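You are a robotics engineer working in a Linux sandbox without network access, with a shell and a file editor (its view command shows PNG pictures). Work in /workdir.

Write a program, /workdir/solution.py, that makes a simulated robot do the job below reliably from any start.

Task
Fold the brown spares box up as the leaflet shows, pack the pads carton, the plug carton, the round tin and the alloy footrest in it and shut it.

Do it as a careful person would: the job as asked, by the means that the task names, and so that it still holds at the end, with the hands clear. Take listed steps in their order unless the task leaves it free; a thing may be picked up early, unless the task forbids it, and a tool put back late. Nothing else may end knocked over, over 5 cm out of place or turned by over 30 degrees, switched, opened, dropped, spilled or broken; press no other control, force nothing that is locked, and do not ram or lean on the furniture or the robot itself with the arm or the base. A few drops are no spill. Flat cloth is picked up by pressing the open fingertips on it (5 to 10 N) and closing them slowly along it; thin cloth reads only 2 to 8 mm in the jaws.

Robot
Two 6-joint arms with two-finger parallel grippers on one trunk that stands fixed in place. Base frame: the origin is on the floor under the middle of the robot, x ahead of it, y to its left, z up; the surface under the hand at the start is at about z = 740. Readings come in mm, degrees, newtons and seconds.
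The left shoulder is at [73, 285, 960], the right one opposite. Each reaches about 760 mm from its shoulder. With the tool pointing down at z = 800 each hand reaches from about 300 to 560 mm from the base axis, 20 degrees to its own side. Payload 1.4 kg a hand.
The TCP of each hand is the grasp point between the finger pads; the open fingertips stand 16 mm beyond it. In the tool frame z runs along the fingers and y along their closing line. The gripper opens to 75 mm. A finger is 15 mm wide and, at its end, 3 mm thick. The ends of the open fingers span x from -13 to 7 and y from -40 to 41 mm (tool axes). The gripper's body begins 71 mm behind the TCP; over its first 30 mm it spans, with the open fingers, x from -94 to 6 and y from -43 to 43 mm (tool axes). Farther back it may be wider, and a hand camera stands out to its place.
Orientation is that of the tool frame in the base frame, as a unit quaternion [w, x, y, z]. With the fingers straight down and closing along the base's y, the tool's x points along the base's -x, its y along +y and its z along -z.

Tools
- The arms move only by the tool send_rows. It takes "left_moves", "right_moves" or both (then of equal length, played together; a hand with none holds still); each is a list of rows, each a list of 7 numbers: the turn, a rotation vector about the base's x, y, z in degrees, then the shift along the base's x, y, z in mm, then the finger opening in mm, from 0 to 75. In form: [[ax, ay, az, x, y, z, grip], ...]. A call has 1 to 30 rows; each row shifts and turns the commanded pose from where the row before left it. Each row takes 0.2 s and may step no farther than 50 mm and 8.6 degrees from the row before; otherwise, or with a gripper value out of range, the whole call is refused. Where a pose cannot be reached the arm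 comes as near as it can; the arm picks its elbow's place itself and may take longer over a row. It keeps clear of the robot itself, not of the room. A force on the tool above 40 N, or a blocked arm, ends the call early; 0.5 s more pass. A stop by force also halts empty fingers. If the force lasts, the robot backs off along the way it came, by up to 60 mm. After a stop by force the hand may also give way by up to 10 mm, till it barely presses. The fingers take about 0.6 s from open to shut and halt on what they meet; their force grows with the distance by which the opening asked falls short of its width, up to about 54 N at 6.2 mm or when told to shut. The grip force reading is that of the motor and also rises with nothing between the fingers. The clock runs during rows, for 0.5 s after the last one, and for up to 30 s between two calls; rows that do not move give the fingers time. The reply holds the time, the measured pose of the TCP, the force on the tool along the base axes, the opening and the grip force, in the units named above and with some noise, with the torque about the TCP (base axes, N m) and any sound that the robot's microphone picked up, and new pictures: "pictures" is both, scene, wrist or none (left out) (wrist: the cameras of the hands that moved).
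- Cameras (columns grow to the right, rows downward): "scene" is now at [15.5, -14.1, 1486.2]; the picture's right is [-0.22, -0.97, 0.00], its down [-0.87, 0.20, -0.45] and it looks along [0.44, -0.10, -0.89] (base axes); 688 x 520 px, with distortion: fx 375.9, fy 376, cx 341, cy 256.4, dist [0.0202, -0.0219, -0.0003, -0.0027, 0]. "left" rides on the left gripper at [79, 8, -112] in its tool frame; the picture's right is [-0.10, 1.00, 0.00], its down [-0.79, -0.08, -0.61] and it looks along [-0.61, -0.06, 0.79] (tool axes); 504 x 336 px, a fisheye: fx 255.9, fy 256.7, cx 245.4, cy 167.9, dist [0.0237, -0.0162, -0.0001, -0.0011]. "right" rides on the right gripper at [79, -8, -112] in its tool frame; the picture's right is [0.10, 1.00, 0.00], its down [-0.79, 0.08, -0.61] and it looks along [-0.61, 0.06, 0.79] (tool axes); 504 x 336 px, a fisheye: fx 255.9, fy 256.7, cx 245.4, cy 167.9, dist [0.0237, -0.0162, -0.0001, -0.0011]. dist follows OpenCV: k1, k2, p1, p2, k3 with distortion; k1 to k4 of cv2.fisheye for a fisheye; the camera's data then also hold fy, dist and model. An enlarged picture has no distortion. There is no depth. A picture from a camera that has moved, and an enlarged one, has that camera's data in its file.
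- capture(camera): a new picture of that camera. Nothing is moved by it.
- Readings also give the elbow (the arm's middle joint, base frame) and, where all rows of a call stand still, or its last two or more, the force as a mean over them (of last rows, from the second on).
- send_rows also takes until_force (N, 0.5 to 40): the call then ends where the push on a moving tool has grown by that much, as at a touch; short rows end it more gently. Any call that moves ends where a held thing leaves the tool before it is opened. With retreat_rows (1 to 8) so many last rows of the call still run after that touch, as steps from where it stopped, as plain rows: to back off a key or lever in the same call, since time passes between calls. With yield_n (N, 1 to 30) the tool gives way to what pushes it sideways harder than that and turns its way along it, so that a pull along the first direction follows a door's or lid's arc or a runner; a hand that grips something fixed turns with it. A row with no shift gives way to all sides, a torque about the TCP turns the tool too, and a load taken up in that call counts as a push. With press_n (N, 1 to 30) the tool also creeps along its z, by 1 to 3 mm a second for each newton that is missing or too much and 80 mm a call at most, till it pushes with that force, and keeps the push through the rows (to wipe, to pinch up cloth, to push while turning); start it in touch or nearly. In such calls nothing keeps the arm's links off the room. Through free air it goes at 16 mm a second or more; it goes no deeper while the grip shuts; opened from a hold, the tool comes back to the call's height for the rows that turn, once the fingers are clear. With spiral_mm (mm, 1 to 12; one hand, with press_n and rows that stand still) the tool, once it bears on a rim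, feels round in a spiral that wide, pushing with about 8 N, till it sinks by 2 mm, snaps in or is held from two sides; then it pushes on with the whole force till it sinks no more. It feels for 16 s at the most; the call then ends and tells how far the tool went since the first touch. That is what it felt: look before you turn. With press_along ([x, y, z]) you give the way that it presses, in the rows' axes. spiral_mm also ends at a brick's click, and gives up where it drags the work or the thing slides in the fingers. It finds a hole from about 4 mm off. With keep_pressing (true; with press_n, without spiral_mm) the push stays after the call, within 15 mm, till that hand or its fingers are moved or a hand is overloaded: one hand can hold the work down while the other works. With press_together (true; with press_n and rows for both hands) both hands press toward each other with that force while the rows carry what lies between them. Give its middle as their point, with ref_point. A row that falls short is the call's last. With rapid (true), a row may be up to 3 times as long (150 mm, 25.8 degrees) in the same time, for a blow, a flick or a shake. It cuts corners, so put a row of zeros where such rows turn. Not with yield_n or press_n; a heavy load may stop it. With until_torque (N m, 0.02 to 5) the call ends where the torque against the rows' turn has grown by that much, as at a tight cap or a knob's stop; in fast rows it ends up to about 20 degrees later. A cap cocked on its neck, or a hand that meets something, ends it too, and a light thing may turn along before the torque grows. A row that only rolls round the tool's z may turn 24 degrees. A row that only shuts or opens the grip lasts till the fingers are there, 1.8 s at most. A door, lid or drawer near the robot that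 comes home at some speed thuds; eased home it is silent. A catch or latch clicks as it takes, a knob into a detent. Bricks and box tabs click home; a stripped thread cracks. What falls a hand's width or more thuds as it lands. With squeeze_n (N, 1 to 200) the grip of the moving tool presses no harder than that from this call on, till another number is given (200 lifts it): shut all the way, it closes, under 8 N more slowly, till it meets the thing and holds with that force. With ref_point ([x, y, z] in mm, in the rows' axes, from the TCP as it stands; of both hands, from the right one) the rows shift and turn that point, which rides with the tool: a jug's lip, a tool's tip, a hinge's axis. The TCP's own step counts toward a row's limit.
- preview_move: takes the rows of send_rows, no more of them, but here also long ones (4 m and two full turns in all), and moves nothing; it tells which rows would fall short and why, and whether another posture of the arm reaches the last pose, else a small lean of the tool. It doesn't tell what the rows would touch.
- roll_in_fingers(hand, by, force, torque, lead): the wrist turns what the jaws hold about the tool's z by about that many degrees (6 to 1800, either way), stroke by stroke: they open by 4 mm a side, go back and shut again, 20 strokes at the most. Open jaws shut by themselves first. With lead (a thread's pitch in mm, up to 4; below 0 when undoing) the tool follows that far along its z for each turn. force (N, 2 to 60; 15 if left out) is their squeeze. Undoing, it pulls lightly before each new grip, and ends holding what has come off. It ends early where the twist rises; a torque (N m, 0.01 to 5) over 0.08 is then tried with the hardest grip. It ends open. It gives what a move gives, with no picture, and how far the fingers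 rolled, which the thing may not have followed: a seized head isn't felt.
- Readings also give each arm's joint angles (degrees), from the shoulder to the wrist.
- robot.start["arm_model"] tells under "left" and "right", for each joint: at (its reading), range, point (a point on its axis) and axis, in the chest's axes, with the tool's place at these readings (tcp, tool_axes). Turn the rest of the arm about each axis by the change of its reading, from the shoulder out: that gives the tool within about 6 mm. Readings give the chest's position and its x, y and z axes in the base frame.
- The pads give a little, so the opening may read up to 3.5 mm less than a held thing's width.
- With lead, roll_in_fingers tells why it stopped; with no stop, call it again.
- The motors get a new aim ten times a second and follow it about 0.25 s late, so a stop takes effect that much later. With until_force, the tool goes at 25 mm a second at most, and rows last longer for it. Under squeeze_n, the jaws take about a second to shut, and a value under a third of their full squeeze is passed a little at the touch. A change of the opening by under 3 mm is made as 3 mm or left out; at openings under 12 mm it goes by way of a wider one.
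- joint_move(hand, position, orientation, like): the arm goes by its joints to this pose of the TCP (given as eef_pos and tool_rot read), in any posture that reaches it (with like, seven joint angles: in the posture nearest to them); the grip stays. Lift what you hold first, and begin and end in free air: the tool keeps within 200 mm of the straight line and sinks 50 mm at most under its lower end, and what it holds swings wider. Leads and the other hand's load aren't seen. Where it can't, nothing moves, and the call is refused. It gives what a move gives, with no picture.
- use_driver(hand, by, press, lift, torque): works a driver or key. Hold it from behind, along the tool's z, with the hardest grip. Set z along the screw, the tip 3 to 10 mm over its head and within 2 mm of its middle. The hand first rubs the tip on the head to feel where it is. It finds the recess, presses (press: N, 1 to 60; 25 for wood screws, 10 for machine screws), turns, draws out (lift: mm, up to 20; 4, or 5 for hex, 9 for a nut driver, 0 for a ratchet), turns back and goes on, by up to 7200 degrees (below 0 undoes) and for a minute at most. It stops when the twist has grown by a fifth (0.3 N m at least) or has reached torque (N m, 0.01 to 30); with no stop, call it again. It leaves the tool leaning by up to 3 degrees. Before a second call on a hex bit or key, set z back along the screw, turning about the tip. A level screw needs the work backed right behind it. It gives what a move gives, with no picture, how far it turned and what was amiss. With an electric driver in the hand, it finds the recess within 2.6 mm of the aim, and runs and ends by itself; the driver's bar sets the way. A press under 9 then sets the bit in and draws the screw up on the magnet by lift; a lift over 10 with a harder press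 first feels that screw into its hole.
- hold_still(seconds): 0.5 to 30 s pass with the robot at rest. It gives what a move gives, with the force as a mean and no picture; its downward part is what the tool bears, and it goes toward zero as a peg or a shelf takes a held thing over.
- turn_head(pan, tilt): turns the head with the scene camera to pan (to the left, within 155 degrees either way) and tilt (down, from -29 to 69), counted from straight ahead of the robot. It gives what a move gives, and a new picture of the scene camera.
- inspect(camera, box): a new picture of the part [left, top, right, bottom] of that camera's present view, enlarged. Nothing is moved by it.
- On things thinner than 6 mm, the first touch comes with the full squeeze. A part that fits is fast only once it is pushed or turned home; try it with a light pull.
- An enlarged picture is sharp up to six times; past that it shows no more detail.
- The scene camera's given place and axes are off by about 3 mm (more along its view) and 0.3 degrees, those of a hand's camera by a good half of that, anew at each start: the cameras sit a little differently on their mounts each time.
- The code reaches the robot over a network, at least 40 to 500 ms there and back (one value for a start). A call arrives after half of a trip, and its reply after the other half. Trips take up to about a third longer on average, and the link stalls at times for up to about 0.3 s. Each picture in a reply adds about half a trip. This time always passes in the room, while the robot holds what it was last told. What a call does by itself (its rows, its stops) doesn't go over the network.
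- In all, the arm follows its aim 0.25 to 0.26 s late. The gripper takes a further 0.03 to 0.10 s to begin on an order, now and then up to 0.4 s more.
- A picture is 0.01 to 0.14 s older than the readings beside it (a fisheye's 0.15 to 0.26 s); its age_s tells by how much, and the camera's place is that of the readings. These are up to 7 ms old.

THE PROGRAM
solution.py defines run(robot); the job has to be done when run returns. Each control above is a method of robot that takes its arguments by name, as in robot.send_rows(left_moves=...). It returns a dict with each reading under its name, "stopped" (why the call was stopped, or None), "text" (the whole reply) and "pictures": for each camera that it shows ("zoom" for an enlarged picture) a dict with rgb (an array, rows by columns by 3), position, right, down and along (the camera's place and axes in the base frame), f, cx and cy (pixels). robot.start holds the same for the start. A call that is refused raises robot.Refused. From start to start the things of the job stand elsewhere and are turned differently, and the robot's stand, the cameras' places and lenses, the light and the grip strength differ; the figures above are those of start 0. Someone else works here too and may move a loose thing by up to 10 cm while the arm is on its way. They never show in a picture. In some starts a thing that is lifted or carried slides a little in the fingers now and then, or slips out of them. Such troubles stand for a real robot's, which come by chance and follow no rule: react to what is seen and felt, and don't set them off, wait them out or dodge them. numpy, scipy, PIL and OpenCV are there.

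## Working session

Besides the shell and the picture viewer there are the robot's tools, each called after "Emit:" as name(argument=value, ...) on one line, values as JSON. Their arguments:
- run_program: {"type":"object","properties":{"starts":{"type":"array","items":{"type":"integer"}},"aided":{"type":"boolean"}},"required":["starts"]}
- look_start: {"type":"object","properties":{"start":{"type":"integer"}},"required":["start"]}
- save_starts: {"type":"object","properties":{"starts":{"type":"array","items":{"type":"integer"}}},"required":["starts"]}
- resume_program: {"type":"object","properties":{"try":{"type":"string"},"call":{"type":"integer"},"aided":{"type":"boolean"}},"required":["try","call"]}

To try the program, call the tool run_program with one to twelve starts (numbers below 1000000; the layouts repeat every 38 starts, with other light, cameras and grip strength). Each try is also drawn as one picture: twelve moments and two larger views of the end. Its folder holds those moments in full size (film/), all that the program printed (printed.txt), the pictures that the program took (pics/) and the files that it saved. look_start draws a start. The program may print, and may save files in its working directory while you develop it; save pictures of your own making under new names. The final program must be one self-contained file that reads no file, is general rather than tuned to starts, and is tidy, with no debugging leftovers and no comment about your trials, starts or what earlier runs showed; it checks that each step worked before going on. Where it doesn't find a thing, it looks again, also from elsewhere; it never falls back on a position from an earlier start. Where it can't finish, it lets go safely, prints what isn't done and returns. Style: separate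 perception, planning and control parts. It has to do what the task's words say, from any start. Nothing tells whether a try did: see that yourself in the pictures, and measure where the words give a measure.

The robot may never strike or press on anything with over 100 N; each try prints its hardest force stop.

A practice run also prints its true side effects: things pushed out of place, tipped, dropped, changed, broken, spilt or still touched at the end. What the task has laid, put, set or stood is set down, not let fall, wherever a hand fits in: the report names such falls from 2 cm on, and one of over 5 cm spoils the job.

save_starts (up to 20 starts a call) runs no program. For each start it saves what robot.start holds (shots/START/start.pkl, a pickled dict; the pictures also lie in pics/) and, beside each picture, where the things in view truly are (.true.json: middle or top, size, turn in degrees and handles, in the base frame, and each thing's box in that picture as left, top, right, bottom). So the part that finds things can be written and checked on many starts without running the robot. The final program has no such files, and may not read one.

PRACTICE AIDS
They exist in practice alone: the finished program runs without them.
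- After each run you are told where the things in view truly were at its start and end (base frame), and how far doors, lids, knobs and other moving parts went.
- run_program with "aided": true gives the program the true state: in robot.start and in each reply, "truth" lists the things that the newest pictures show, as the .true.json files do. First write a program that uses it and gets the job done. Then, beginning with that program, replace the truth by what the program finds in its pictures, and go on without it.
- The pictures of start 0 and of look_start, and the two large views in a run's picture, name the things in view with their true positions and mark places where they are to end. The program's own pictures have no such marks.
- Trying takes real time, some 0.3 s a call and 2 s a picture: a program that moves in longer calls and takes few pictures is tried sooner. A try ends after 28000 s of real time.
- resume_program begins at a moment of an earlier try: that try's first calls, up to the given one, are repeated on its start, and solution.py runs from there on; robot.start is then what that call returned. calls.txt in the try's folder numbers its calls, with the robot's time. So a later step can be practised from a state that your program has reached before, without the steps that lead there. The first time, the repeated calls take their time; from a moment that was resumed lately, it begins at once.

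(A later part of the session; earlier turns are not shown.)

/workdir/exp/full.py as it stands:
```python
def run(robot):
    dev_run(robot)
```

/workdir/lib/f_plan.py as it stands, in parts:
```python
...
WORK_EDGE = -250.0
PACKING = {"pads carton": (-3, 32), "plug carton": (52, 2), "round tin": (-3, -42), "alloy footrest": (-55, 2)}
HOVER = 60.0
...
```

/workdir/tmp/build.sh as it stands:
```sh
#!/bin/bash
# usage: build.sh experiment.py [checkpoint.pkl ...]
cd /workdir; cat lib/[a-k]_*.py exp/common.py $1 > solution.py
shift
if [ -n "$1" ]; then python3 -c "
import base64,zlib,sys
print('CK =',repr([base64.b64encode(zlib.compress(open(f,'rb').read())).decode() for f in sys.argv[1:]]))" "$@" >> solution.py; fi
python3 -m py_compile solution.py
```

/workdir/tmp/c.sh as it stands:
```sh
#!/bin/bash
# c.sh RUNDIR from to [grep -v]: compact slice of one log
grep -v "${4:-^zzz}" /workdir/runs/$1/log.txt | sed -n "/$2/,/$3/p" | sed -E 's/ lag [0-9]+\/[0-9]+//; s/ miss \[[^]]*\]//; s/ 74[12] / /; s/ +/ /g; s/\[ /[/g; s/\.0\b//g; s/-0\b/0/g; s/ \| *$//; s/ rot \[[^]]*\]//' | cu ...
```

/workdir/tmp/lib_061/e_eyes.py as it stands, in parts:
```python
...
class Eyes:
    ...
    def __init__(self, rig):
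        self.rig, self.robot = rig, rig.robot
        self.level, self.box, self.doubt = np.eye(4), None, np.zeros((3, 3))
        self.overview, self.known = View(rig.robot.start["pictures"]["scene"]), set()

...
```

Emit:
resume_program(try="057_start23", call=245, aided=true)

```text
start 23: the program ran to its end; ended at 936 s after 107 calls; force stops 1, the hardest at 40 N; side effects: none; picture: runs/062_start23/film.png
truly, at the start (base frame, mm): brown spares box middle [452.0, 61.0, 741.0], turned -5.0 degrees; pads carton middle [259.0, -254.0, 750.0], turned 86.0 degrees; brown spares box inside top [452.0, 62.0, 743.0], turned -5.0 degrees; plug carton middle [587.0, -304.0, 750.0], turned -89.0 degrees; round tin middle [416.0, -264.0, 750.0], turned -146.0 degrees; alloy footrest middle [343.0, -297.0, 750.0], turned -91.0 degrees; brown spares box left front ear middle [325.0, -42.0, 741.0], turned to -0.0 degrees (shut 90.0, open 0.0); brown spares box left side middle [334.0, 70.0, 741.0], turned to 0.0 degrees (shut 90.0, open 0.0); brown spares box front wall middle [443.0, -52.0, 741.0], turned to -0.0 degrees (shut 90.0, open 0.0); brown spares box wall top middle [440.0, -82.0, 741.0], turned to -0.0 degrees (shut 90.0, open 0.0); brown spares box left back ear middle [344.0, 182.0, 741.0], turned to 0.0 degrees (shut 90.0, open 0.0); brown spares box inner wall middle [438.0, -111.0, 741.0], turned to -0.0 degrees (shut 90.0, open 0.0); brown spares box back wall middle [461.0, 173.0, 741.0], turned to -0.0 degrees (shut 90.0, open 0.0); brown spares box right front ear middle [560.0, -61.0, 741.0], turned to -0.0 degrees (shut 90.0, open 0.0); brown spares box right side middle [570.0, 51.0, 741.0], turned to 0.0 degrees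 (shut 90.0, open 0.0); brown spares box left lid wing middle [363.0, 293.0, 741.0], turned to 0.0 degrees (shut 90.0, open 0.0)
truly, at the end (base frame, mm): brown spares box middle [384.0, 27.0, 742.0], turned 4.0 degrees; pads carton middle [280.0, -409.0, 750.0], turned 90.0 degrees; brown spares box inside top [384.0, 28.0, 743.0], turned 4.0 degrees; plug carton middle [284.0, -303.0, 750.0], turned 90.0 degrees; round tin middle [401.0, -303.0, 750.0], turned -99.0 degrees; alloy footrest middle [343.0, -297.0, 750.0], turned -91.0 degrees; brown spares box lid flap middle [360.0, 350.0, 742.0], turned to 0.1 degrees (shut 90.0, open 0.0); brown spares box left lid wing middle [260.0, 243.0, 742.0], turned to 0.2 degrees (shut 90.0, open 0.0); brown spares box lid middle [367.0, 247.0, 741.0], turned to 0.1 degrees (shut 90.0, open 0.0); brown spares box right lid wing middle [475.0, 259.0, 742.0], turned to 0.2 degrees (shut 90.0, open 0.0)
truly, parts that move: brown spares box left front ear turns from 90 (shut) to 0 (open) degrees: -0 at the start, -18.7 to 165.2 on the way, 89.6 at the end; brown spares box left side turns from 90 (shut) to 0 (open) degrees: 0 at the start, 0 to 145.5 on the way, 89.2 at the end; brown spares box front wall turns from 90 (shut) to 0 (open) degrees: -0 at the start, -0.6 to 90.6 on the way, 89.5 at the end; brown spares box wall top turns from 90 (shut) to 0 (open) degrees: -0 at the start, -1 to 89 on the way, 88.9 at the end; brown spares box left back ear turns from 90 (shut) to 0 (open) degrees: 0 at the start, -18.8 to 172.1 on the way, 88.1 at the end; brown spares box inner wall turns from 90 (shut) to 0 (open) degrees: -0 at the start, -0 to 124.6 on the way, 90.3 at the end; brown spares box back wall turns from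 90 (shut) to 0 (open) degrees: -0 at the start, -1.2 to 0.9 on the way, -0.2 at the end; brown spares box right front ear turns from 90 (shut) to 0 (open) degrees: -0 at the start, -29.1 to 161.6 on the way, 89.6 at the end
```

```bash
cd /workdir; d=$(ls -td runs/* | head -1); echo $d; tmp/c.sh $(basename $d) STEP zzzz "stance" | cut -c1-160
```

```text
runs/062_start23
STEP turn the ears in None
 find pads carton 0.79 [275. -408.] 90
 find plug carton 0.44 [280. -304.] 90
 find round tin 0.60 [396. -302.] 0
 find alloy footrest 0.67 [336. -298.] -93
[679.8] drag [[-5, -6, 0], [-11, -6, 0]] | (389 34 2 0) pads(280 -409 750 90 0) plug(284 -303 750 90 0) tin(401 -303 750 -99 0) rest(343 -297 750 -91 0) top=3 i
[682.1] drag [[1, 1, 0], [-1, 0, 0]] | (381 27 1 0) 
[684.9] dragged
 look l True #256 n 134 sup 0.71 chi 21 box 373 28 0.8 (381 27 1) 
[696.7] hold r g 0 gF 42 tip [-13 -106 -1] off [-3 -1 -4] F [0 -6 23] | far=83 
 weak look 0.69 n 74
 weak look 0.69 n 74
 look l False #262 n 74 sup 0.69 chi 21 box 373 28 0.8 (381 27 1) 
[707.3] got near_back l g 2.1 gF 59 tip [-89 119 30] off [0 0 -3] F [1 0 0] | (379 28 2 0) near_back=13 near=84 
[714.3] turned 150 near_back l g 2.1 gF 58 tip [-72 48 33] off [6 -4 -2] F [8 -6 -4] | (381 30 1 0) near_back=150 near=82 
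[721.1] left near_back | near_back=76 
[728.7] swept near_back l g 26 gF 1 tip [-87 48 33] off [1 0 1] F [-4 5 1] | near_back=156 near=78 
[731.5] flat near_back l g 8.4 gF 38 tip [-87 48 32] off [4 0 0] F [5 -3 0] | near_back=172 near=88 
[734.5] left near_back | near_back=96 near=81 
 look l True #273 n 157 sup 0.84 chi 14 box 375 28 0.8 (381 31 1) 
[742.5] got far_back l g 2.1 gF 58 tip [89 120 32] off [1 1 -2] F [-3 1 2] | far_back=12 far=85 
[749.3] turned 150 far_back l g 2.1 gF 58 tip [75 54 34] off [-2 2 -1] F [-8 5 0] | far_back=150 
[756.2] left far_back | (381 32 1 0) far_back=75 
[763.1] swept far_back l g 26 gF 0 tip [89 46 36] off [2 -2 4] F [-9 5 2] | far_back=156 far=82 
[766] flat far_back l g 8.4 gF 37 tip [91 48 37] off [1 0 4] F [-6 2 2] | far_back=172 far=90 
[769] left far_back | (379 33 2 0) far_back=96 far=85 
[782.2] hold l g 0 gF 44 tip [-10 112 2] off [0 0 -1] F [0 5 24]
 look r True #290 n 163 sup 0.73 chi 8 box 372 31 1.9 (379 33 2) 
[791.4] got far_front r g 2.1 gF 59 tip [86 -120 29] off [-2 -1 -4] F [-2 -1 2] | far_front=12 
[800.4] turned 165 far_front r g 2.1 gF 58 tip [84 -48 31] off [-2 0 -3] F [-11 -8 0] | far_front=162 far=83 
[807.2] left far_front | far_front=87 
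 look r True #298 n 128 sup 0.88 chi 3 box 373 30 2.4 (380 32 2) 
[816.5] got near_front r g 2.1 gF 58 tip [-88 -119 31] off [1 0 -3] F [2 0 3] | near_front=12 near=84 
[825.4] turned 165 near_front r g 2.1 gF 58 tip [-84 -45 31] off [2 3 -3] F [4 10 -2] | (380 31 2 0) near_front=165 near=83 
[832.5] left near_front | near_front=88 
CHECKPOINT 7 306
STEP roll the front wall and lock it 835.5
[845.2] hold l g 0 gF 45 tip [-37 45 2] off [-2 3 -1] F [0 5 25] | near_back=88 
 look r True #311 n 194 sup 0.92 chi 2 box 372 29 2.7 (380 30 2) 
[855.7] raised | inner=44 front=42 
 look r True #315 n 174 sup 0.97 chi 3 box 373 26 2.3 (380 31 2) front 45(42)
[863.2] risen r g 45.8 gF 1 tip [-13 -45 53] off [-3 0 1] F [-4 -2 4] | top=9 inner=68 front=85 
[865.6] follow [0 0 0] r g 36.3 gF 1 tip [-16 -46 43] off [-1 -1 -7] F [-4 -5 5] | near_front=91 top=13 inner=100 front=91 far_front=91 
[867.4] follow [0 -1 2] r g 36.3 gF 1 tip [-15 -47 38] off [-1 -2 -7] F [-4 -4 9] | inner=110 
[869] follow [0 -1 2] r g 33.6 gF 1 tip [-17 -48 34] off [-3 -3 -4] F [-3 -2 11] | inner=113 top=17 
[870.6] follow [0 -2 2] r g 30 gF 11 tip [-16 -48 31] off [-1 -3 0] F [-2 -2 14] | near_front=90 inner=117 top=20 near=84 far_front=90 
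[870.6] rolled z 34 r g 30 gF 11 tip [-16 -48 31] off [-1 -3 0] F [-2 -2 14]
[872.2] follow [0 0 0] r g 22.7 gF 25 tip [-12 -46 30] off [-3 -1 2] F [4 4 11] | top=29 inner=119 far=86 
[873.8] follow [0 0 -1] r g 12.6 gF 31 tip [-8 -46 30] off [-3 -1 4] F [3 4 4] | top=43 inner=125 near=87 
[875.9] follow [0 0 -2] r g 8.2 gF 57 tip [-6 -46 29] off [-4 -1 4] F [5 6 4] | top=55 far=88 
[878] squeezed r g 8 gF 56 tip [-6 -46 29] off [-4 -1 4] F [4 7 3] | inner=123 
[883.9] palm 6 z 64 r g 8.8 gF 11 tip [-2 -46 32] off [4 0 2] F [-13 -7 7] | (383 28 4 0) top=60 inner=120 
[885.6] palm 14/9 z 65 r g 9 gF 13 tip [-1 -44 31] off [5 1 1] F [-12 -5 16] | top=64 inner=116 
[887.1] palm 21/9 z 66 r g 9 gF 13 tip [-1 -45 30] off [5 1 0] F [-8 -2 24] | top=68 inner=112 
[889.2] palm 25/9 z 63 r g 9.2 gF 12 tip [0 -47 28] off [6 -1 -2] F [-4 -2 27] | top=76 inner=104 near=89 
 SOUND heard: click, click
[890.8] palm 25/4 z 62 r g 9.7 gF 7 tip [0 -47 28] off [6 -1 -3] F [-7 -4 27] | top=81 inner=100 
[900.6] front
 look HEAD True #340 n 307 sup 0.94 chi 3 box 379 26 4.5 (384 27 4) 
 overhang 0
 look r True #344 n 108 sup 0.93 chi 6 box 379 25 4.2 (384 27 4) 
[920.1] hem 4 r g 30 gF 0 tip [-3 -81 54] off [-3 2 -2] F [0 2 7]
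[922.1] hem 20 r g 30 gF 0 tip [-5 -81 51] off [-5 2 -5] F [-2 0 23]
[924.1] hem 33 r g 30 gF 0 tip [-9 -83 43] off [-9 0 -13] F [1 4 33] | (384 27 743 4 1) top=89 inner=91 far=89 
[927.7] hem
CHECKPOINT 8 349
[935.4] end
```

```bash
cd /workdir && tmp/c.sh 061_start23 restored zzzz | cut -c1-170; tmp/c.sh 056_start23 "STEP raise the back" "STEP shut" "find" | cut -c1-150
```

```text
restored 615 1557.7 1558.2
 look HEAD True #619 n 229 sup 0.81 chi 0 box 382 -79 2 (387 -80 2) back 35(0) lid 2(0)
 look r True #621 n 139 sup 0.80 chi 7 box 380 -82 2.2 (387 -80 2) 
[1579.5] hold r g 0 gF 43 tip [-4 -67 52] off [-4 5 -5] F [-5 -4 14] | (387 -80 2 0) pads(383 -46 753 91 0) plug(435 -75 753 91 0) tin(376 -115 753 -61 0) rest(330 -75 75
[1585.4] half l g 72 gF 0 tip [3 52 85] off [3 3 0] F [-7 5 4] | lid=51 back=91 far_wing=98 
[1591.7] low l g 72 gF 1 tip [3 45 76] off [3 3 0] F [-3 6 4] | lid=65 
[1594.3] flap 64/9 short -1 extra 0.1 r g 0 gF 43 tip [2 -98 80] off [2 1 1] F [-7 -3 1] | flap=61 
[1594.3] left l g 72 gF 0 tip [3 45 76] off [3 3 0] F [-6 6 4]
[1595.9] flap 64/-4 short -1 extra 0.3 r g 0 gF 43 tip [1 -82 66] off [1 3 -1] F [2 -2 2] | flap=87 
[1595.9] left l g 72 gF 0 tip [3 45 76] off [3 2 0] F [-5 9 7]
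[1597.5] flap 64/-15 short -3 extra 0.8 r g 0 gF 42 tip [1 -69 61] off [1 5 -1] F [2 -2 1] | flap=104 
[1597.5] left l g 72 gF 0 tip [3 45 75] off [3 2 -1] F [-4 8 10]
[1599.3] flap 69/-16 short -1 extra 0.9 r g 0 gF 43 tip [-1 -71 55] off [-1 2 -6] F [0 -1 0] | flap=102 lid=70 
[1599.3] left l g 71.8 gF 0 tip [3 43 71] off [3 2 -1] F [-5 10 12]
[1601.3] flap 73/-16 short 2 extra 0.6 r g 0 gF 43 tip [-1 -73 53] off [-1 0 -6] F [0 -1 -1] | lid=73 
[1601.3] left l g 71.8 gF 0 tip [3 41 69] off [3 1 0] F [-5 10 10]
[1603.1] flap 78/-15 short -2 extra 0.9 r g 0 gF 42 tip [-2 -71 56] off [-2 3 -3] F [1 -3 1] | flap=109 lid=79 
[1603.1] left l g 72 gF 0 tip [2 38 64] off [2 -1 -1] F [-5 10 10]
[1606.3] out True l g 72 gF 1 tip [3 38 62] off [3 -1 0] F [-6 9 6] | (386 -82 2 0) lid=82 flap=96 
[1612.2] home 5 r g 0 gF 43 tip [-3 -66 49] off [-3 -2 -3] F [-2 -1 8] | flap=88 lid=92 
[1614.2] home 12 r g 0 gF 42 tip [-3 -65 47] off [-3 -1 -5] F [-2 -1 14]
[1619.8] shut | lid=94 flap=85 back=88 near_back=90 far_back=90 
[1625.7] later
 look HEAD True #649 n 159 sup 0.84 chi 7 box 381 -82 2.1 (386 -82 2) 
 overhang 0
[1647.6] end
STEP raise the back wall 1385.8
[1394.9] hold r g 0 gF 44 tip [-21 -20 -1] off [-1 0 -3] F [0 -5 18]
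 look l True #555 n 114 sup 0.90 box 381 -85 2.3 (387 -83 2) flap 64(59)
[1405.9] got flap l g 2.1 gF 58 tip [2 314 21] off [2 2 0] F [-6 1 5] | flap=64 
[1409.9] lifted l g 2.1 gF 58 tip [-1 202 199] off [-1 2 3] F [-6 8 -4] | lid=12 
[1415.5] let go | (387 -80 2 0) flap=60 back=14 
 look l True #561 n 110 sup 0.87 box 379 -83 2.1 (387 -80 2) back 14(14)
[1425] upright l g 0 gF 43 tip [375 -24 890] off [-2 -2 1] F [-7 5 1] | lid=18 
[1433.1] back | lid=4 
 look HEAD True #571 n 214 sup 0.78 box 382 -79 2.1 (387 -80 2) back 37(14)
CHECKPOINT 12 571
STEP pack the pads carton 1439.7
 look r True #573 n 46 sup 0.71 box 383 -78 2 (387 -80 2) 
transfer pads carton [273. -407.] 90 grasp [0. 0. 0.] 2 70 to [379. -46.] 92
[1456.1] down r g 69.9 gF 0 tip [0 3 3] off [0 3 -2] F [0 1 4] | back=34 
[1460.2] got r g 47.9 gF 18 tip [-1 2 3] off [-1 2 -2] F [-2 2 4] | pads(275 -408 750 91 0) 
[1468.2] set r g 47.9 gF 19 tip [0 2 1] off [0 2 -3] F [-1 -2 2] | pads(384 -46 754 92 1) 
pack pads carton off 3.2 [-6. 31. 3.]
CHECKPOINT 13 582
STEP pack the plug carton 1473.2
 look r True #584 n 53 sup 0.80 box 381 -78 2.3 (387 -80 2) 
transfer plug carton [272. -301.] 88 grasp [0. 0. 0.] 2 48 to [433. -74.] 92
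[1485.8] down r g 47.9 gF 0 tip [0 2 3] off [0 2 -2] F [-1 1 3] | far_back=93 
[1489.6] got r g 25.6 gF 17 tip [0 3 3] off [0 3 -2] F [0 2 2] | plug(273 -301 750 90 0) 
[1497.5] set r g 25.6 gF 17 tip [-1 3 3] off [-1 3 -1] F [-4 -5 1] | plug(438 -74 756 92 0) 
pack plug carton off 6.3 [47. 0. 3.]
CHECKPOINT 14 593
STEP pack the round tin 1503.3
 look r True #595 n 54 sup 0.84 box 381 -77 2.1 (387 -80 2) 
transfer round tin [394. -305.] 45 grasp [0. 0. 0.] 2 70 to [376. -120.] 92
[1514.8] down r g 69.9 gF 0 tip [-1 -2 5] off [-1 -2 0] F [0 -1 3] | plug(435 -75 753 91 0) 
[1518.8] got r g 48.3 gF 17 tip [-3 -1 4] off [-2 -1 -1] F [-2 -1 4]
[1525.2] set r g 47.9 gF 18 tip [2 1 12] off [2 1 8] F [0 1 7] | tin(381 -114 762 -55 24) 
pack round tin off 5.3 [-10. -38. 3.]
CHECKPOINT 15 604
STEP pack the alloy footrest 1531.1
 look r True #606 n 54 sup 0.83 box 381 -78 2 (387 -80 2) 
transfer alloy footrest [336. -298.] 87 grasp [0. 0. 0.] 2 42 to [326. -78.] 92
[1542.1] down r g 42 gF 0 tip [-1 3 4] off [-1 3 -1] F [0 0 2] | tin(376 -115 753 -61 0) 
[1545.9] got r g 19.9 gF 17 tip [-1 2 4] off [-1 2 -1] F [1 0 4]
[1552.4] set r g 19.9 gF 17 tip [3 1 4] off [3 1 0] F [0 -1 3] | rest(332 -74 754 -88 1) 
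pack alloy footrest off 3.6 [-55. 6. 3.]
CHECKPOINT 16 615
STEP shut the lid 1557.7
```

```bash
cd /workdir && grep -h -E " (over|pressed) .*wing|\] (far|near)_wing" runs/05[5-7]*/log.txt | sed -E 's/ lag [0-9]+\/[0-9]+//; s/ +/ /g; s/ rot \[[^]]*\]//' | cut -c1-150; sed -n 1,60p runs/062_start23/calls.txt | cut -c1-100 | tail -3; grep -c . runs/057_start17/calls.txt; cat runs/057_start17/printed.txt | head; for d in runs/057_start*; do echo $d $(grep -E "^STEP" $d/log.txt | awk '{printf "%s ", $NF}'); done
```

```text
[938.6] far_wing | 
[955.9] far_wing | far_wing=24 
[972.3] far_wing | far_wing=37 
[992.7] far_wing | (340 -83 742 -1 0) far_wing=75 
[1005.6] over l g 0.0 gF 39 tip [-34 0 21] off [-6 0 -3] F [-4 1 4] | far_wing=149 
[1007.8] pressed l g 0.0 gF 38 tip [-44 0 4] off [-13 -0 -16] F [ 8 -2 22] | far_wing=172 
[1013.1] far_wing | far_wing=96 far_back=56 
[1046.4] near_wing | 
[1076.1] near_wing | 
[1092.3] near_wing | near_wing=23 
[1108.9] near_wing | near_wing=35 
[1129.1] near_wing | near_wing=67 
[1143.1] over l g 0.0 gF 41 tip [-29 -1 24] off [-1 -1 0] F [ 4 -1 1] | near_wing=139 
[1145.4] pressed l g 0.0 gF 40 tip [-37 -2 5] off [ -7 -2 -14] F [-10 -0 23] | near_wing=172 
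[1150.7] near_wing | near_wing=95 
[764.2] far_wing | 
[780.7] far_wing | far_wing=29 
[797.7] far_wing | (378 -63 742 1 0) far_wing=46 
[818.7] far_wing | (361 -61 741 -1 0) far_wing=71 
[831.7] over l g 0.0 gF 39 tip [-31 0 20] off [-3 0 -3] F [-6 3 4] | far_wing=154 
[834.0] pressed l g 0.0 gF 40 tip [-39 -1 6] off [ -8 -1 -14] F [11 -2 22] | far_wing=172 
[839.5] far_wing | (371 -62 742 0 0) far_wing=97 back=-0 far_back=65 far=89 
[874.7] near_wing | 
[891.1] near_wing | near_wing=24 
[908.5] near_wing | near_wing=38 
[930.6] near_wing | (378 -80 741 -2 0) near_wing=65 
[944.5] over l g 0.0 gF 37 tip [-28 -1 24] off [-1 -1 -0] F [1 0 3] | near_wing=144 
[946.8] pressed l g 0.0 gF 38 tip [-36 -3 7] off [ -5 -3 -12] F [-7 -1 22] | near_wing=172 
[952.3] near_wing | near_wing=95 far_back=61 
[1046.2] far_wing | 
[1062.1] far_wing | (381 -87 741 5 0) 
[1079.0] far_wing | far_wing=30 
[1100.1] far_wing | (363 -87 741 4 0) far_wing=70 
[1113.2] over l g 0.0 gF 38 tip [-31 2 21] off [-4 2 -3] F [-5 2 4] | far_wing=140 
[1115.4] pressed l g 0.0 gF 38 tip [-45 1 0] off [-14 1 -20] F [ 5 0 21] | far_wing=172 
[1120.7] far_wing | far_wing=96 far_back=94 
[1155.0] near_wing | 
[1171.5] near_wing | near_wing=21 
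[1186.6] near_wing | near_wing=35 
[1216.8] near_wing | (389 -88 742 0 0) near_wing=70 
[1230.1] over l g 0.0 gF 42 tip [-32 -1 24] off [-4 -1 -0] F [ 3 -3 1] | near_wing=139 
[1232.4] pressed l g 0.0 gF 42 tip [-42 -3 3] off [-11 -3 -17] F [-12 1 24] | near_wing=172 
[1237.6] near_wing | near_wing=95 far_back=94 
[1161.0] far_wing | (378 -77 742 2 0) 
[1175.8] far_wing | far_wing=24 
[1191.6] far_wing | far_wing=41 
[1212.0] far_wing | (355 -76 741 -1 0) far_wing=70 
[1225.5] over l g 0.0 gF 42 tip [-34 1 21] off [-6 1 -3] F [-6 2 4] | far_wing=147 
[1227.7] pressed l g 0.0 gF 42 tip [-44 0 2] off [-14 0 -18] F [ 9 -2 22] | far_wing=172 
[1233.1] far_wing | far_wing=96 
[1277.6] near_wing | 
[1292.3] near_wing | 
[1308.8] near_wing | 
[1325.8] near_wing | near_wing=25 
[1342.4] near_wing | near_wing=36 
[1374.4] near_wing | near_wing=67 
[1388.2] over l g 0.0 gF 41 tip [-28 0 23] off [-1 0 -1] F [ 4 -2 1] | near_wing=139 
[1390.4] pressed l g 0.0 gF 42 tip [-38 -1 4] off [ -7 -1 -16] F [-12 2 24] | near_wing=172 
[1395.8] near_wing | near_wing=95 
[1135.4] far_wing | (381 -80 742 5 0) 
[1155.3] far_wing | (381 -80 742 6 0) far_wing=27 
[1175.8] far_wing | far_wing=43 
[1197.4] far_wing | (386 -78 741 7 0) far_wing=68 
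[1221.5] far_wing | (368 -82 741 4 0) far_wing=71 
[1237.5] over l g 0.0 gF 45 tip [-26 -0 21] off [ 2 -0 -3] F [-5 2 4] | far_wing=151 
[1240.1] pressed l g 0.0 gF 44 tip [-34 0 7] off [ -4 0 -13] F [ 6 0 22] | far_wing=172 
[1247.2] far_wing | far_wing=98 
[1291.4] near_wing | 
[1311.7] near_wing | near_wing=24 
[1331.9] near_wing | near_wing=37 
[1356.4] near_wing | (387 -82 742 2 0) near_wing=71 
[1372.7] over l g 0.0 gF 45 tip [-29 -1 23] off [-2 -1 -1] F [0 0 6] | near_wing=145 
[1375.4] pressed l g 0.0 gF 44 tip [-37 -3 9] off [ -6 -3 -11] F [-10 -2 23] | near_wing=172 
[1382.3] near_wing | near_wing=96 
[1291.9] far_wing | 
[1309.3] far_wing | (384 -70 742 9 0) 
[1326.9] far_wing | far_wing=30 
[1344.8] far_wing | far_wing=57 
[1378.5] far_wing | (360 -83 742 7 0) far_wing=72 
[1392.1] over l g 0.0 gF 36 tip [-30 1 22] off [-3 2 -2] F [-2 2 4] | far_wing=152 
[1394.4] pressed l g 0.0 gF 36 tip [-39 1 8] off [ -8 2 -11] F [ 8 1 24] | far_wing=172 
[1400.3] far_wing | far_wing=97 far_back=95 
[1436.0] near_wing | 
[1467.7] near_wing | 
[1485.1] near_wing | near_wing=26 
[1505.0] near_wing | near_wing=42 top=79 
[1526.3] near_wing | (396 -87 742 4 0) near_wing=71 
[1540.7] over l g 0.0 gF 39 tip [-28 -1 24] off [ 0 -1 0] F [-1 -0 5] | near_wing=142 
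[1543.0] pressed l g 0.0 gF 39 tip [-35 -2 9] off [ -4 -2 -10] F [-10 -1 23] | near_wing=172 
[1548.7] near_wing | near_wing=95 far_back=95 
58 187.4 s send_rows
59 190.8 s send_rows
60 193.2 s send_rows
938
Trouble: the front wall has not locked
Trouble: the front wall has not locked
Trouble: the back wall does not stay up
Trouble: the back wall does not stay up
Trouble: the lid does not stay shut
Trouble: the lid does not stay shut
Trouble: the right arm cannot reach [ 425. -319.  835.]
Trouble: the right arm cannot reach [ 435. -374.  860.]
runs/057_start0 0.0 43.1 129.3 258.2 327.3 421.3 578.2
runs/057_start1 0.0 42.5 156.3 213.4 280.7 388.5 544.0 726.6
runs/057_start11 0.0 47.7 215.9 273.5 342.8 466.6 593.8 772.1
runs/057_start12 0.0 40.4 162.7 223.4 291.8 400.8 822.4 1026.5
runs/057_start17 0.0 42.5 153.8 313.7 386.7 520.6 693.5 884.1 1169.9 1270.5 1402.0 1550.9 1668.5 1698.1 1727.9 1753.6 1781.2
runs/057_start23 0.0 47.1 137.5 196.1 280.6 416.1 644.4 1052.6
runs/057_start24 0.0 41.7 152.8 206.1 262.7 379.6 531.8 720.1
runs/057_start28 0.0 40.4 150.2 293.5 360.4 500.1 656.6 851.0
runs/057_start3 0.0 42.4 119.6 170.2 230.5 340.2 472.1
runs/057_start9 0.0 42.2 122.5 187.5 256.5 364.3 487.0 675.3
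```

```bash
cd /workdir && grep -h -E "TROUBLE" runs/057_start*/log.txt | sort | uniq -c | sort -rn | head -12; for d in runs/05[67]_start*; do awk -v d=$d '/^STEP/{s=$0} /not seen clearly/{print d, s}' $d/log.txt | uniq -c; done; sed -i 's/"pads carton": (-3, 32)/"pads carton": (-3, 36)/' lib/f_plan.py; sed -i 's/self.overview, self.known = View(rig.robot.start\["pictures"\]\["scene"\]), set()/self.overview, self.known, self.fit = View(rig.robot.start["pictures"]["scene"]), set(), None/' lib/e_eyes.py; grep -n "self.overview, self.known" lib/e_eyes.py; sed -n '/^def overhang/,/^def /p' lib/c_vision.py
```

```text
     11 TROUBLE the box is not seen clearly
      8 TROUBLE the near_back ear does not stay in
      8 TROUBLE the front wall has not locked
      6 TROUBLE the right arm cannot reach [ 336. -111.  802.]
      4 TROUBLE the right arm cannot reach [ 334. -115.  791.]
      3 TROUBLE the near_front ear does not stay in
      2 TROUBLE the right arm cannot reach [ 335. -116.  791.]
      2 TROUBLE the lid does not stay shut
      2 TROUBLE the back wall does not stay up
      1 TROUBLE the right arm cannot reach [339. -67. 788.]
      1 TROUBLE the right arm cannot reach [336. -66. 786.]
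      1 TROUBLE the right arm cannot reach [ 435. -374.  860.]
      1 runs/056_start12 STEP pack the pads carton 1443.9
      2 runs/057_start11 STEP roll the front wall and lock it 772.1
      3 runs/057_start23 STEP roll the front wall and lock it 1052.6
      2 runs/057_start24 STEP roll the front wall and lock it 720.1
      1 runs/057_start28 STEP roll the front wall and lock it 851.0
      3 runs/057_start9 STEP roll the front wall and lock it 675.3
16:        self.overview, self.known, self.fit = View(rig.robot.start["pictures"]["scene"]), set(), None
def overhang(view, box):
    """How many square centimetres of card stand out beyond the outline that the box should have."""
    scale, half = 0.5, 200
    ranges = [(box[axis] - half / scale, box[axis] + (half + 0.5) / scale) for axis in "xy"]
    card = top_view(view, card_mask(view.rgb).astype(np.float32), *ranges, TABLE_Z, scale)[0] > 0.5
    shape = cv2.dilate(shadow(box, view.pose[:3, 3], scale, half), np.ones((5, 5)))
    labels = cv2.connectedComponents((card | (shape > 0)).astype(np.uint8))[1]
    beyond = ((labels == labels[half, half]) & (shape == 0)).astype(np.uint8)
    return cv2.morphologyEx(beyond, cv2.MORPH_OPEN, np.ones((2, 2))).sum() / scale ** 2 / 100


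class Fit:
    """Fits the box's edges to a picture. free: the box's unknowns with their spreads;
    camera: the spreads (mm, degrees) of the camera's own pose, if that is unknown too."""

    def __init__(self, view, box, free=None, camera=None, blocked=None, pivot=None, skip=()):
        self.view, self.start, self.blocked = view, box, blocked
        self.used = np.array([name not in skip for name in PANELS])[EDGE_PANEL]
        self.names = list(free or {})
        spreads = [free[name] for name in self.names]
        self.spreads = vec(*spreads, *(np.repeat(camera, 3) if camera else ()))
        self.values = np.zeros(len(self.spreads))
        self.pivot = view.pose[:3, 3] if pivot is None else pivot
        self.image = brownness(view.rgb)
        self.support, self.count, self.errors = 0.0, 0, self.spreads

    def unpack(self, values):
        box = self.start.changed(**{n: self.start[n] + v for n, v in zip(self.names, values)})
        rest = values[len(self.names):]
        if len(rest) == 0:
            return box, self.view.pose
        return box, frame(pos=rest[:3]) @ about(self.pivot, rest[3:], 1.0) @ self.view.pose

    @staticmethod
    def place(box, panels, points):
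        frames = np.array(list(box.frames().values()))[panels]
        return np.einsum("nij,nj->ni", frames[:, :3, :3], points) + frames[:, :3, 3]

    def outline(self, box, camera):
        """The edge points that show against the bench: panel, place on the blank, pixel, and normal in the picture."""
        frames, eye = box.frames(), camera[:3, 3]
        above = vec(*[apply(inverse(f), eye)[2] > CARD / 2 for f in frames.values()])
        local = np.c_[EDGE_POINT, CARD * above[EDGE_PANEL]]
        outward = np.c_[EDGE_NORMAL, np.zeros(len(local))]
        points = self.place(box, EDGE_PANEL, local)
        pixels = self.view.project(points, camera)
        along = self.view.project(self.place(box, EDGE_PANEL, local + np.cross(outward, Z)), camera) - pixels
        across = self.view.project(self.place(box, EDGE_PANEL, local + outward), camera) - pixels
        normals = along[:, ::-1] * (1, -1) / np.maximum(np.linalg.norm(along, axis=1, keepdims=True), 1e-6)
        width = (normals * across).sum(1)
        normals *= np.sign(width)[:, None]
        ok = self.used & self.view.inside(pixels, 4) & (np.abs(width) > 0.25 * np.linalg.norm(along, axis=1))
        ok &= cast(frames, eye, self.place(box, EDGE_PANEL, local - outward))[0] == EDGE_PANEL
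        for step in (1.0, 4.0):
            ok &= cast(frames, eye, self.place(box, EDGE_PANEL, local + step * outward))[0] < 0
        if self.blocked is not None:
            ok &= ~self.blocked(points, eye)
        return EDGE_PANEL[ok], local[ok], pixels[ok], normals[ok]

    def search(self, pixels, normals, reach):
        """Along each normal, the offset of the best step from card to bench, and its strength."""
        steps = np.arange(-reach - 2, reach + 2.01, 0.5)
        profile = self.view.sample(self.image, pixels[:, None] + steps[None, :, None] * normals[:, None])
        fall = profile[:, :-4] - profile[:, 4:]
        offsets = steps[2:-2]
        best = np.argmax((fall * np.exp(-0.5 * (offsets / (1.2 * reach)) ** 2))[:, 1:-1], axis=1) + 1
        rows = np.arange(len(best))
        left, mid, right = fall[rows, best - 1], fall[rows, best], fall[rows, best + 1]
        shift = np.clip((left - right) / np.minimum(2 * (left - 2 * mid + right), -1e-6), -1, 1)
        return offsets[best] + 0.5 * shift, mid

    def locate(self, shift, angle):
        """The slide of the box on the bench, within these bounds, that lays its outline best on the picture's edges."""
        panels, local, pixels, normals = self.outline(self.start, self.view.pose)
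        if len(panels) < 8:
            return np.eye(4)
        points, centre = self.place(self.start, panels, local), self.start.pose[:3, 3]
        width = 5.0 * self.view.focal[0] / np.median(np.linalg.norm(points - self.view.pose[:3, 3], axis=1))
        image = cv2.GaussianBlur(self.image, (0, 0), 0.3 * width)
        steps = np.arange(-shift, shift + 1, 4.0)
        slides = np.array([(x, y, 0) for x in steps for y in steps])
        best = None
        for yaw in np.arange(-angle, angle + 0.1, 1.5):
            pixels = self.view.project(apply(about(centre, Z, yaw), points[::2]) + slides[:, None])
            fall = self.view.sample(image, pixels - width * normals[::2]) - self.view.sample(image, pixels + width * normals[::2])
            scores = (np.clip(fall, -10, 25) * self.view.inside(pixels, 2)).mean(1) - 0.01 * np.linalg.norm(slides, axis=1)
            if best is None or scores.max() > best[0]:
                best = scores.max(), frame(pos=slides[scores.argmax()]) @ about(centre, Z, yaw)
        return best[1]

    def scan(self, name, angles):
        """The fold of one crease at which the edges that hang on it fit best."""
        box, camera = self.unpack(self.values)
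        self.used = np.isin(EDGE_PANEL, [list(PANELS).index(n) for n in carried(name)])
        scores = []
        for angle in angles:
            _, _, pixels, normals = self.outline(box.changed(**{name: angle}), camera)
            strength = self.search(pixels, normals, 2.5)[1] if len(pixels) else np.zeros(0)
            scores.append(np.clip(strength - 8, -8, 20).sum() - 0.1 * abs(angle - box[name]))
        return float(angles[np.argmax(scores)])

    def run(self, reach):
        """Refine, starting with a search of reach pixels to either side."""
        while True:
            box, camera = self.unpack(self.values)
            panels, local, pixels, normals = self.outline(box, camera)
            if len(panels) < 8:
                self.support, self.count = 0.0, 0
                break
            offsets, strength = self.search(pixels, normals, reach)
            strong = strength > max(6.0, 0.25 * np.percentile(strength, 80))
            slopes = []
            for nudge in 0.05 * np.eye(len(self.values)):
                other, eye = self.unpack(self.values + nudge)
                slopes.append(((self.view.project(self.place(other, panels, local), eye) - pixels) * normals).sum(1))
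            slopes, step = np.array(slopes).T / 0.05, np.zeros(len(self.values))
            for width in (0.6, 0.35, 0.25, 0.25):
                misses = offsets - slopes @ step
                weights = strong / (1 + (misses / (width * reach)) ** 2) ** 2 / max(1.0, 0.25 * reach) ** 2
                normal = slopes.T @ (weights[:, None] * slopes) + np.diag(self.spreads ** -2.0)
                step = np.linalg.solve(normal, slopes.T @ (weights * offsets) - self.values / self.spreads ** 2)
            self.values = self.values + step
            self.cov = np.linalg.inv(normal)
            self.errors = np.sqrt(np.diag(self.cov))
            self.good = strong & (np.abs(offsets - slopes @ step) < 1.5)
            self.panels, self.pixels = panels, pixels + offsets[:, None] * normals
            self.support, self.count = self.good.mean(), int(self.good.sum())
            if reach <= 3:
                break
            reach = max(3.0, 0.65 * reach)
        self.box, self.camera = self.unpack(self.values)
        return self


# ======================================================================
# Perception: the things to pack, and the leaflet
# ======================================================================

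def features(rgb, scale):
```

```bash
cd /workdir && tmp/build.sh exp/full.py && python3 tmp/fake.py 11 | tail -1; cp -r lib tmp/lib_063
```

```text
11 dry run ended: t 1017 calls 401 pics 81 cpu 23 stage 17 leaflet [[760.0, 55.0], [904.0, 449.0]]
```

Emit:
run_program(starts=[49,74,47,68,41,59,66,50,55,38,62,43], aided=true)

```text
start 49: the program ran to its end; ended at 1355 s after 554 calls; force stops 2, the hardest at 40 N; side effects: plug carton was let fall 4 cm into its place; picture: runs/063_start49/film.png
truly, at the start (base frame, mm): brown spares box middle [463.0, 238.0, 741.0], turned 21.0 degrees; pads carton middle [438.0, -195.0, 750.0], turned 180.0 degrees; brown spares box inside top [463.0, 240.0, 743.0], turned 21.0 degrees; plug carton middle [588.0, -53.0, 750.0], turned -23.0 degrees; round tin middle [432.0, -44.0, 750.0], turned -45.0 degrees; alloy footrest middle [694.0, -62.0, 750.0], turned 122.0 degrees; brown spares box left side middle [353.0, 195.0, 741.0], turned to 0.0 degrees (shut 90.0, open 0.0); brown spares box left front ear middle [394.0, 91.0, 741.0], turned to -0.0 degrees (shut 90.0, open 0.0); brown spares box left back ear middle [312.0, 300.0, 741.0], turned to 0.0 degrees (shut 90.0, open 0.0); brown spares box inner wall middle [526.0, 77.0, 741.0], turned to -0.0 degrees (shut 90.0, open 0.0); brown spares box front wall middle [504.0, 132.0, 741.0], turned to -0.0 degrees (shut 90.0, open 0.0); brown spares box back wall middle [422.0, 344.0, 741.0], turned to -0.0 degrees (shut 90.0, open 0.0); brown spares box wall top middle [515.0, 105.0, 741.0], turned to -0.0 degrees (shut 90.0, open 0.0); brown spares box left lid wing middle [282.0, 409.0, 741.0], turned to 0.0 degrees (shut 90.0, open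 0.0); brown spares box lid middle [383.0, 444.0, 741.0], turned to -0.0 degrees (shut 90.0, open 0.0); brown spares box right side middle [573.0, 281.0, 741.0], turned to -0.0 degrees (shut 90.0, open 0.0)
truly, at the end (base frame, mm): brown spares box middle [397.0, -87.0, 741.0], turned -3.0 degrees; pads carton middle [398.0, -50.0, 753.0], turned -94.0 degrees; brown spares box inside top [397.0, -85.0, 743.0], turned -3.0 degrees; plug carton middle [533.0, -297.0, 750.0], turned -85.0 degrees; round tin middle [445.0, -310.0, 750.0], turned 0.0 degrees; alloy footrest middle [565.0, -309.0, 750.0], turned 89.0 degrees; brown spares box lid flap middle [410.0, 176.0, 885.0], turned to 59.3 degrees (shut 90.0, open 0.0); brown spares box left front ear middle [330.0, -167.0, 769.0], turned to 89.6 degrees (shut 90.0, open 0.0); brown spares box wall top middle [392.0, -171.0, 795.0], turned to 84.7 degrees (shut 90.0, open 0.0); brown spares box front wall middle [392.0, -174.0, 768.0], turned to 89.5 degrees (shut 90.0, open 0.0); brown spares box inner wall middle [393.0, -167.0, 769.0], turned to 94.5 degrees (shut 90.0, open 0.0); brown spares box left lid wing middle [321.0, 106.0, 835.0], turned to 95.3 degrees (shut 90.0, open 0.0)
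truly, parts that move: brown spares box left side turns from 90 (shut) to 0 (open) degrees: 0 at the start, 0 to 144.8 on the way, 88.9 at the end; brown spares box left front ear turns from 90 (shut) to 0 (open) degrees: -0 at the start, -16.8 to 164.6 on the way, 89.6 at the end; brown spares box left back ear turns from 90 (shut) to 0 (open) degrees: 0 at the start, -16.9 to 172.1 on the way, 90.5 at the end; brown spares box inner wall turns from 90 (shut) to 0 (open) degrees: -0 at the start, -0 to 123.2 on the way, 94.5 at the end; brown spares box front wall turns from 90 (shut) to 0 (open) degrees: -0 at the start, -0.5 to 90.6 on the way, 89.5 at the end; brown spares box back wall turns from 90 (shut) to 0 (open) degrees: -0 at the start, -1.2 to 32.9 on the way, 32.7 at the end; brown spares box wall top turns from 90 (shut) to 0 (open) degrees: -0 at the start, -1.7 to 85.2 on the way, 84.7 at the end; brown spares box left lid wing turns from 90 (shut) to 0 (open) degrees: 0 at the start, -0.1 to 172 on the way, 95.3 at the end
Trouble: the plug carton lies where the hand cannot take it
Trouble: the plug carton lies where the hand cannot take it
Trouble: the plug carton lies where the hand cannot take it
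Trouble: the plug carton lies where the hand cannot take it

start 74: the program ran to its end; ended at 1581 s after 736 calls; force stops 4, the hardest at 40 N; side effects: none; picture: runs/063_start74/film.png
truly, at the start (base frame, mm): brown spares box middle [365.0, 196.0, 741.0], turned -33.0 degrees; pads carton middle [502.0, -96.0, 750.0], turned -180.0 degrees; brown spares box inside top [366.0, 198.0, 743.0], turned -33.0 degrees; plug carton middle [351.0, -197.0, 750.0], turned 45.0 degrees; round tin middle [512.0, -172.0, 750.0], turned 93.0 degrees; alloy footrest middle [618.0, 22.0, 750.0], turned -85.0 degrees; brown spares box front wall middle [303.0, 102.0, 741.0], turned to -0.0 degrees (shut 90.0, open 0.0); brown spares box wall top middle [287.0, 77.0, 741.0], turned to -0.0 degrees (shut 90.0, open 0.0); brown spares box inner wall middle [270.0, 52.0, 741.0], turned to -0.0 degrees (shut 90.0, open 0.0); brown spares box left front ear middle [205.0, 167.0, 741.0], turned to -0.0 degrees (shut 90.0, open 0.0); brown spares box right front ear middle [402.0, 37.0, 741.0], turned to -0.0 degrees (shut 90.0, open 0.0); brown spares box left side middle [267.0, 261.0, 741.0], turned to 0.0 degrees (shut 90.0, open 0.0); brown spares box right side middle [464.0, 131.0, 741.0], turned to 0.0 degrees (shut 90.0, open 0.0); brown spares box back wall middle [428.0, 291.0, 741.0], turned to -0.0 degrees (shut 90.0, open 0.0); brown spares box left back ear middle [329.0, 355.0, 741.0], turned to 0.0 degrees (shut 90.0, open 0.0); brown spares box right back ear middle [526.0, 225.0, 741.0], turned to 0.0 degrees (shut 90.0, open 0.0)
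truly, at the end (base frame, mm): brown spares box middle [397.0, -188.0, 741.0], turned 14.0 degrees; pads carton middle [383.0, -147.0, 753.0], turned 104.0 degrees; brown spares box inside top [396.0, -187.0, 743.0], turned 14.0 degrees; plug carton middle [455.0, -190.0, 753.0], turned 100.0 degrees; round tin middle [402.0, -223.0, 753.0], turned -163.0 degrees; alloy footrest middle [338.0, -196.0, 753.0], turned 108.0 degrees; brown spares box wall top middle [417.0, -269.0, 795.0], turned to 85.7 degrees (shut 90.0, open 0.0); brown spares box front wall middle [418.0, -273.0, 768.0], turned to 89.5 degrees (shut 90.0, open 0.0); brown spares box left side middle [309.0, -210.0, 768.0], turned to 91.4 degrees (shut 90.0, open 0.0); brown spares box inner wall middle [416.0, -266.0, 769.0], turned to 93.5 degrees (shut 90.0, open 0.0); brown spares box left lid wing middle [294.0, -127.0, 862.0], turned to 94.2 degrees (shut 90.0, open 0.0); brown spares box lid flap middle [372.0, -86.0, 958.0], turned to -54.2 degrees (shut 90.0, open 0.0); brown spares box left back ear middle [318.0, -125.0, 767.0], turned to 94.7 degrees (shut 90.0, open 0.0); brown spares box lid middle [372.0, -86.0, 863.0], turned to 50.4 degrees (shut 90.0, open 0.0)
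truly, parts that move: brown spares box front wall turns from 90 (shut) to 0 (open) degrees: -0 at the start, -0.8 to 91.1 on the way, 89.5 at the end; brown spares box wall top turns from 90 (shut) to 0 (open) degrees: -0 at the start, -2.6 to 86.9 on the way, 85.7 at the end; brown spares box inner wall turns from 90 (shut) to 0 (open) degrees: -0 at the start, -0 to 125.6 on the way, 93.5 at the end; brown spares box left front ear turns from 90 (shut) to 0 (open) degrees: -0 at the start, -15.4 to 164.8 on the way, 89.6 at the end; brown spares box right front ear turns from 90 (shut) to 0 (open) degrees: -0 at the start, -26.4 to 162.6 on the way, 89.6 at the end; brown spares box left side turns from 90 (shut) to 0 (open) degrees: 0 at the start, 0 to 144.4 on the way, 91.4 at the end; brown spares box right side turns from 90 (shut) to 0 (open) degrees: 0 at the start, 0 to 147.7 on the way, 91.4 at the end; brown spares box back wall turns from 90 (shut) to 0 (open) degrees: -0 at the start, -1.2 to 90.6 on the way, 61.7 at the end
Trouble: the lid does not stay shut
Trouble: the lid does not stay shut
Trouble: the lid does not stay shut
Trouble: the right arm cannot reach [ 440. -309.  860.]

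start 47: the program ran to its end; ended at 1637 s after 702 calls; force stops 6, the hardest at 40 N; side effects: none; picture: runs/063_start47/film.png
truly, at the start (base frame, mm): brown spares box middle [323.0, 225.0, 741.0], turned 34.0 degrees; pads carton middle [515.0, -135.0, 750.0], turned 49.0 degrees; brown spares box inside top [322.0, 226.0, 743.0], turned 34.0 degrees; plug carton middle [357.0, -74.0, 750.0], turned -63.0 degrees; round tin middle [190.0, -83.0, 750.0], turned 75.0 degrees; alloy footrest middle [267.0, -331.0, 750.0], turned 43.0 degrees; brown spares box left front ear middle [289.0, 65.0, 741.0], turned to -0.0 degrees (shut 90.0, open 0.0); brown spares box left side middle [225.0, 158.0, 741.0], turned to 0.0 degrees (shut 90.0, open 0.0); brown spares box front wall middle [387.0, 131.0, 741.0], turned to -0.0 degrees (shut 90.0, open 0.0); brown spares box wall top middle [404.0, 107.0, 741.0], turned to -0.0 degrees (shut 90.0, open 0.0); brown spares box inner wall middle [420.0, 83.0, 741.0], turned to -0.0 degrees (shut 90.0, open 0.0); brown spares box left back ear middle [162.0, 251.0, 741.0], turned to 0.0 degrees (shut 90.0, open 0.0); brown spares box back wall middle [259.0, 318.0, 741.0], turned to -0.0 degrees (shut 90.0, open 0.0); brown spares box right front ear middle [484.0, 199.0, 741.0], turned to -0.0 degrees (shut 90.0, open 0.0); brown spares box right side middle [420.0, 292.0, 741.0], turned to -0.0 degrees (shut 90.0, open 0.0); brown spares box left lid wing middle [107.0, 350.0, 741.0], turned to 0.0 degrees (shut 90.0, open 0.0)
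truly, at the end (base frame, mm): brown spares box middle [373.0, -130.0, 741.0], turned 0.0 degrees; pads carton middle [374.0, -95.0, 753.0], turned 89.0 degrees; brown spares box inside top [373.0, -128.0, 743.0], turned 0.0 degrees; plug carton middle [431.0, -148.0, 753.0], turned 84.0 degrees; round tin middle [372.0, -163.0, 753.0], turned 167.0 degrees; alloy footrest middle [308.0, -139.0, 753.0], turned 109.0 degrees; brown spares box lid flap middle [373.0, -161.0, 891.0], turned to 26.5 degrees (shut 90.0, open 0.0); brown spares box wall top middle [373.0, -213.0, 795.0], turned to 85.1 degrees (shut 90.0, open 0.0); brown spares box front wall middle [373.0, -217.0, 768.0], turned to 89.5 degrees (shut 90.0, open 0.0); brown spares box inner wall middle [373.0, -210.0, 769.0], turned to 94.1 degrees (shut 90.0, open 0.0); brown spares box left side middle [281.0, -130.0, 768.0], turned to 88.9 degrees (shut 90.0, open 0.0); brown spares box left lid wing middle [294.0, -91.0, 823.0], turned to 114.2 degrees (shut 90.0, open 0.0)
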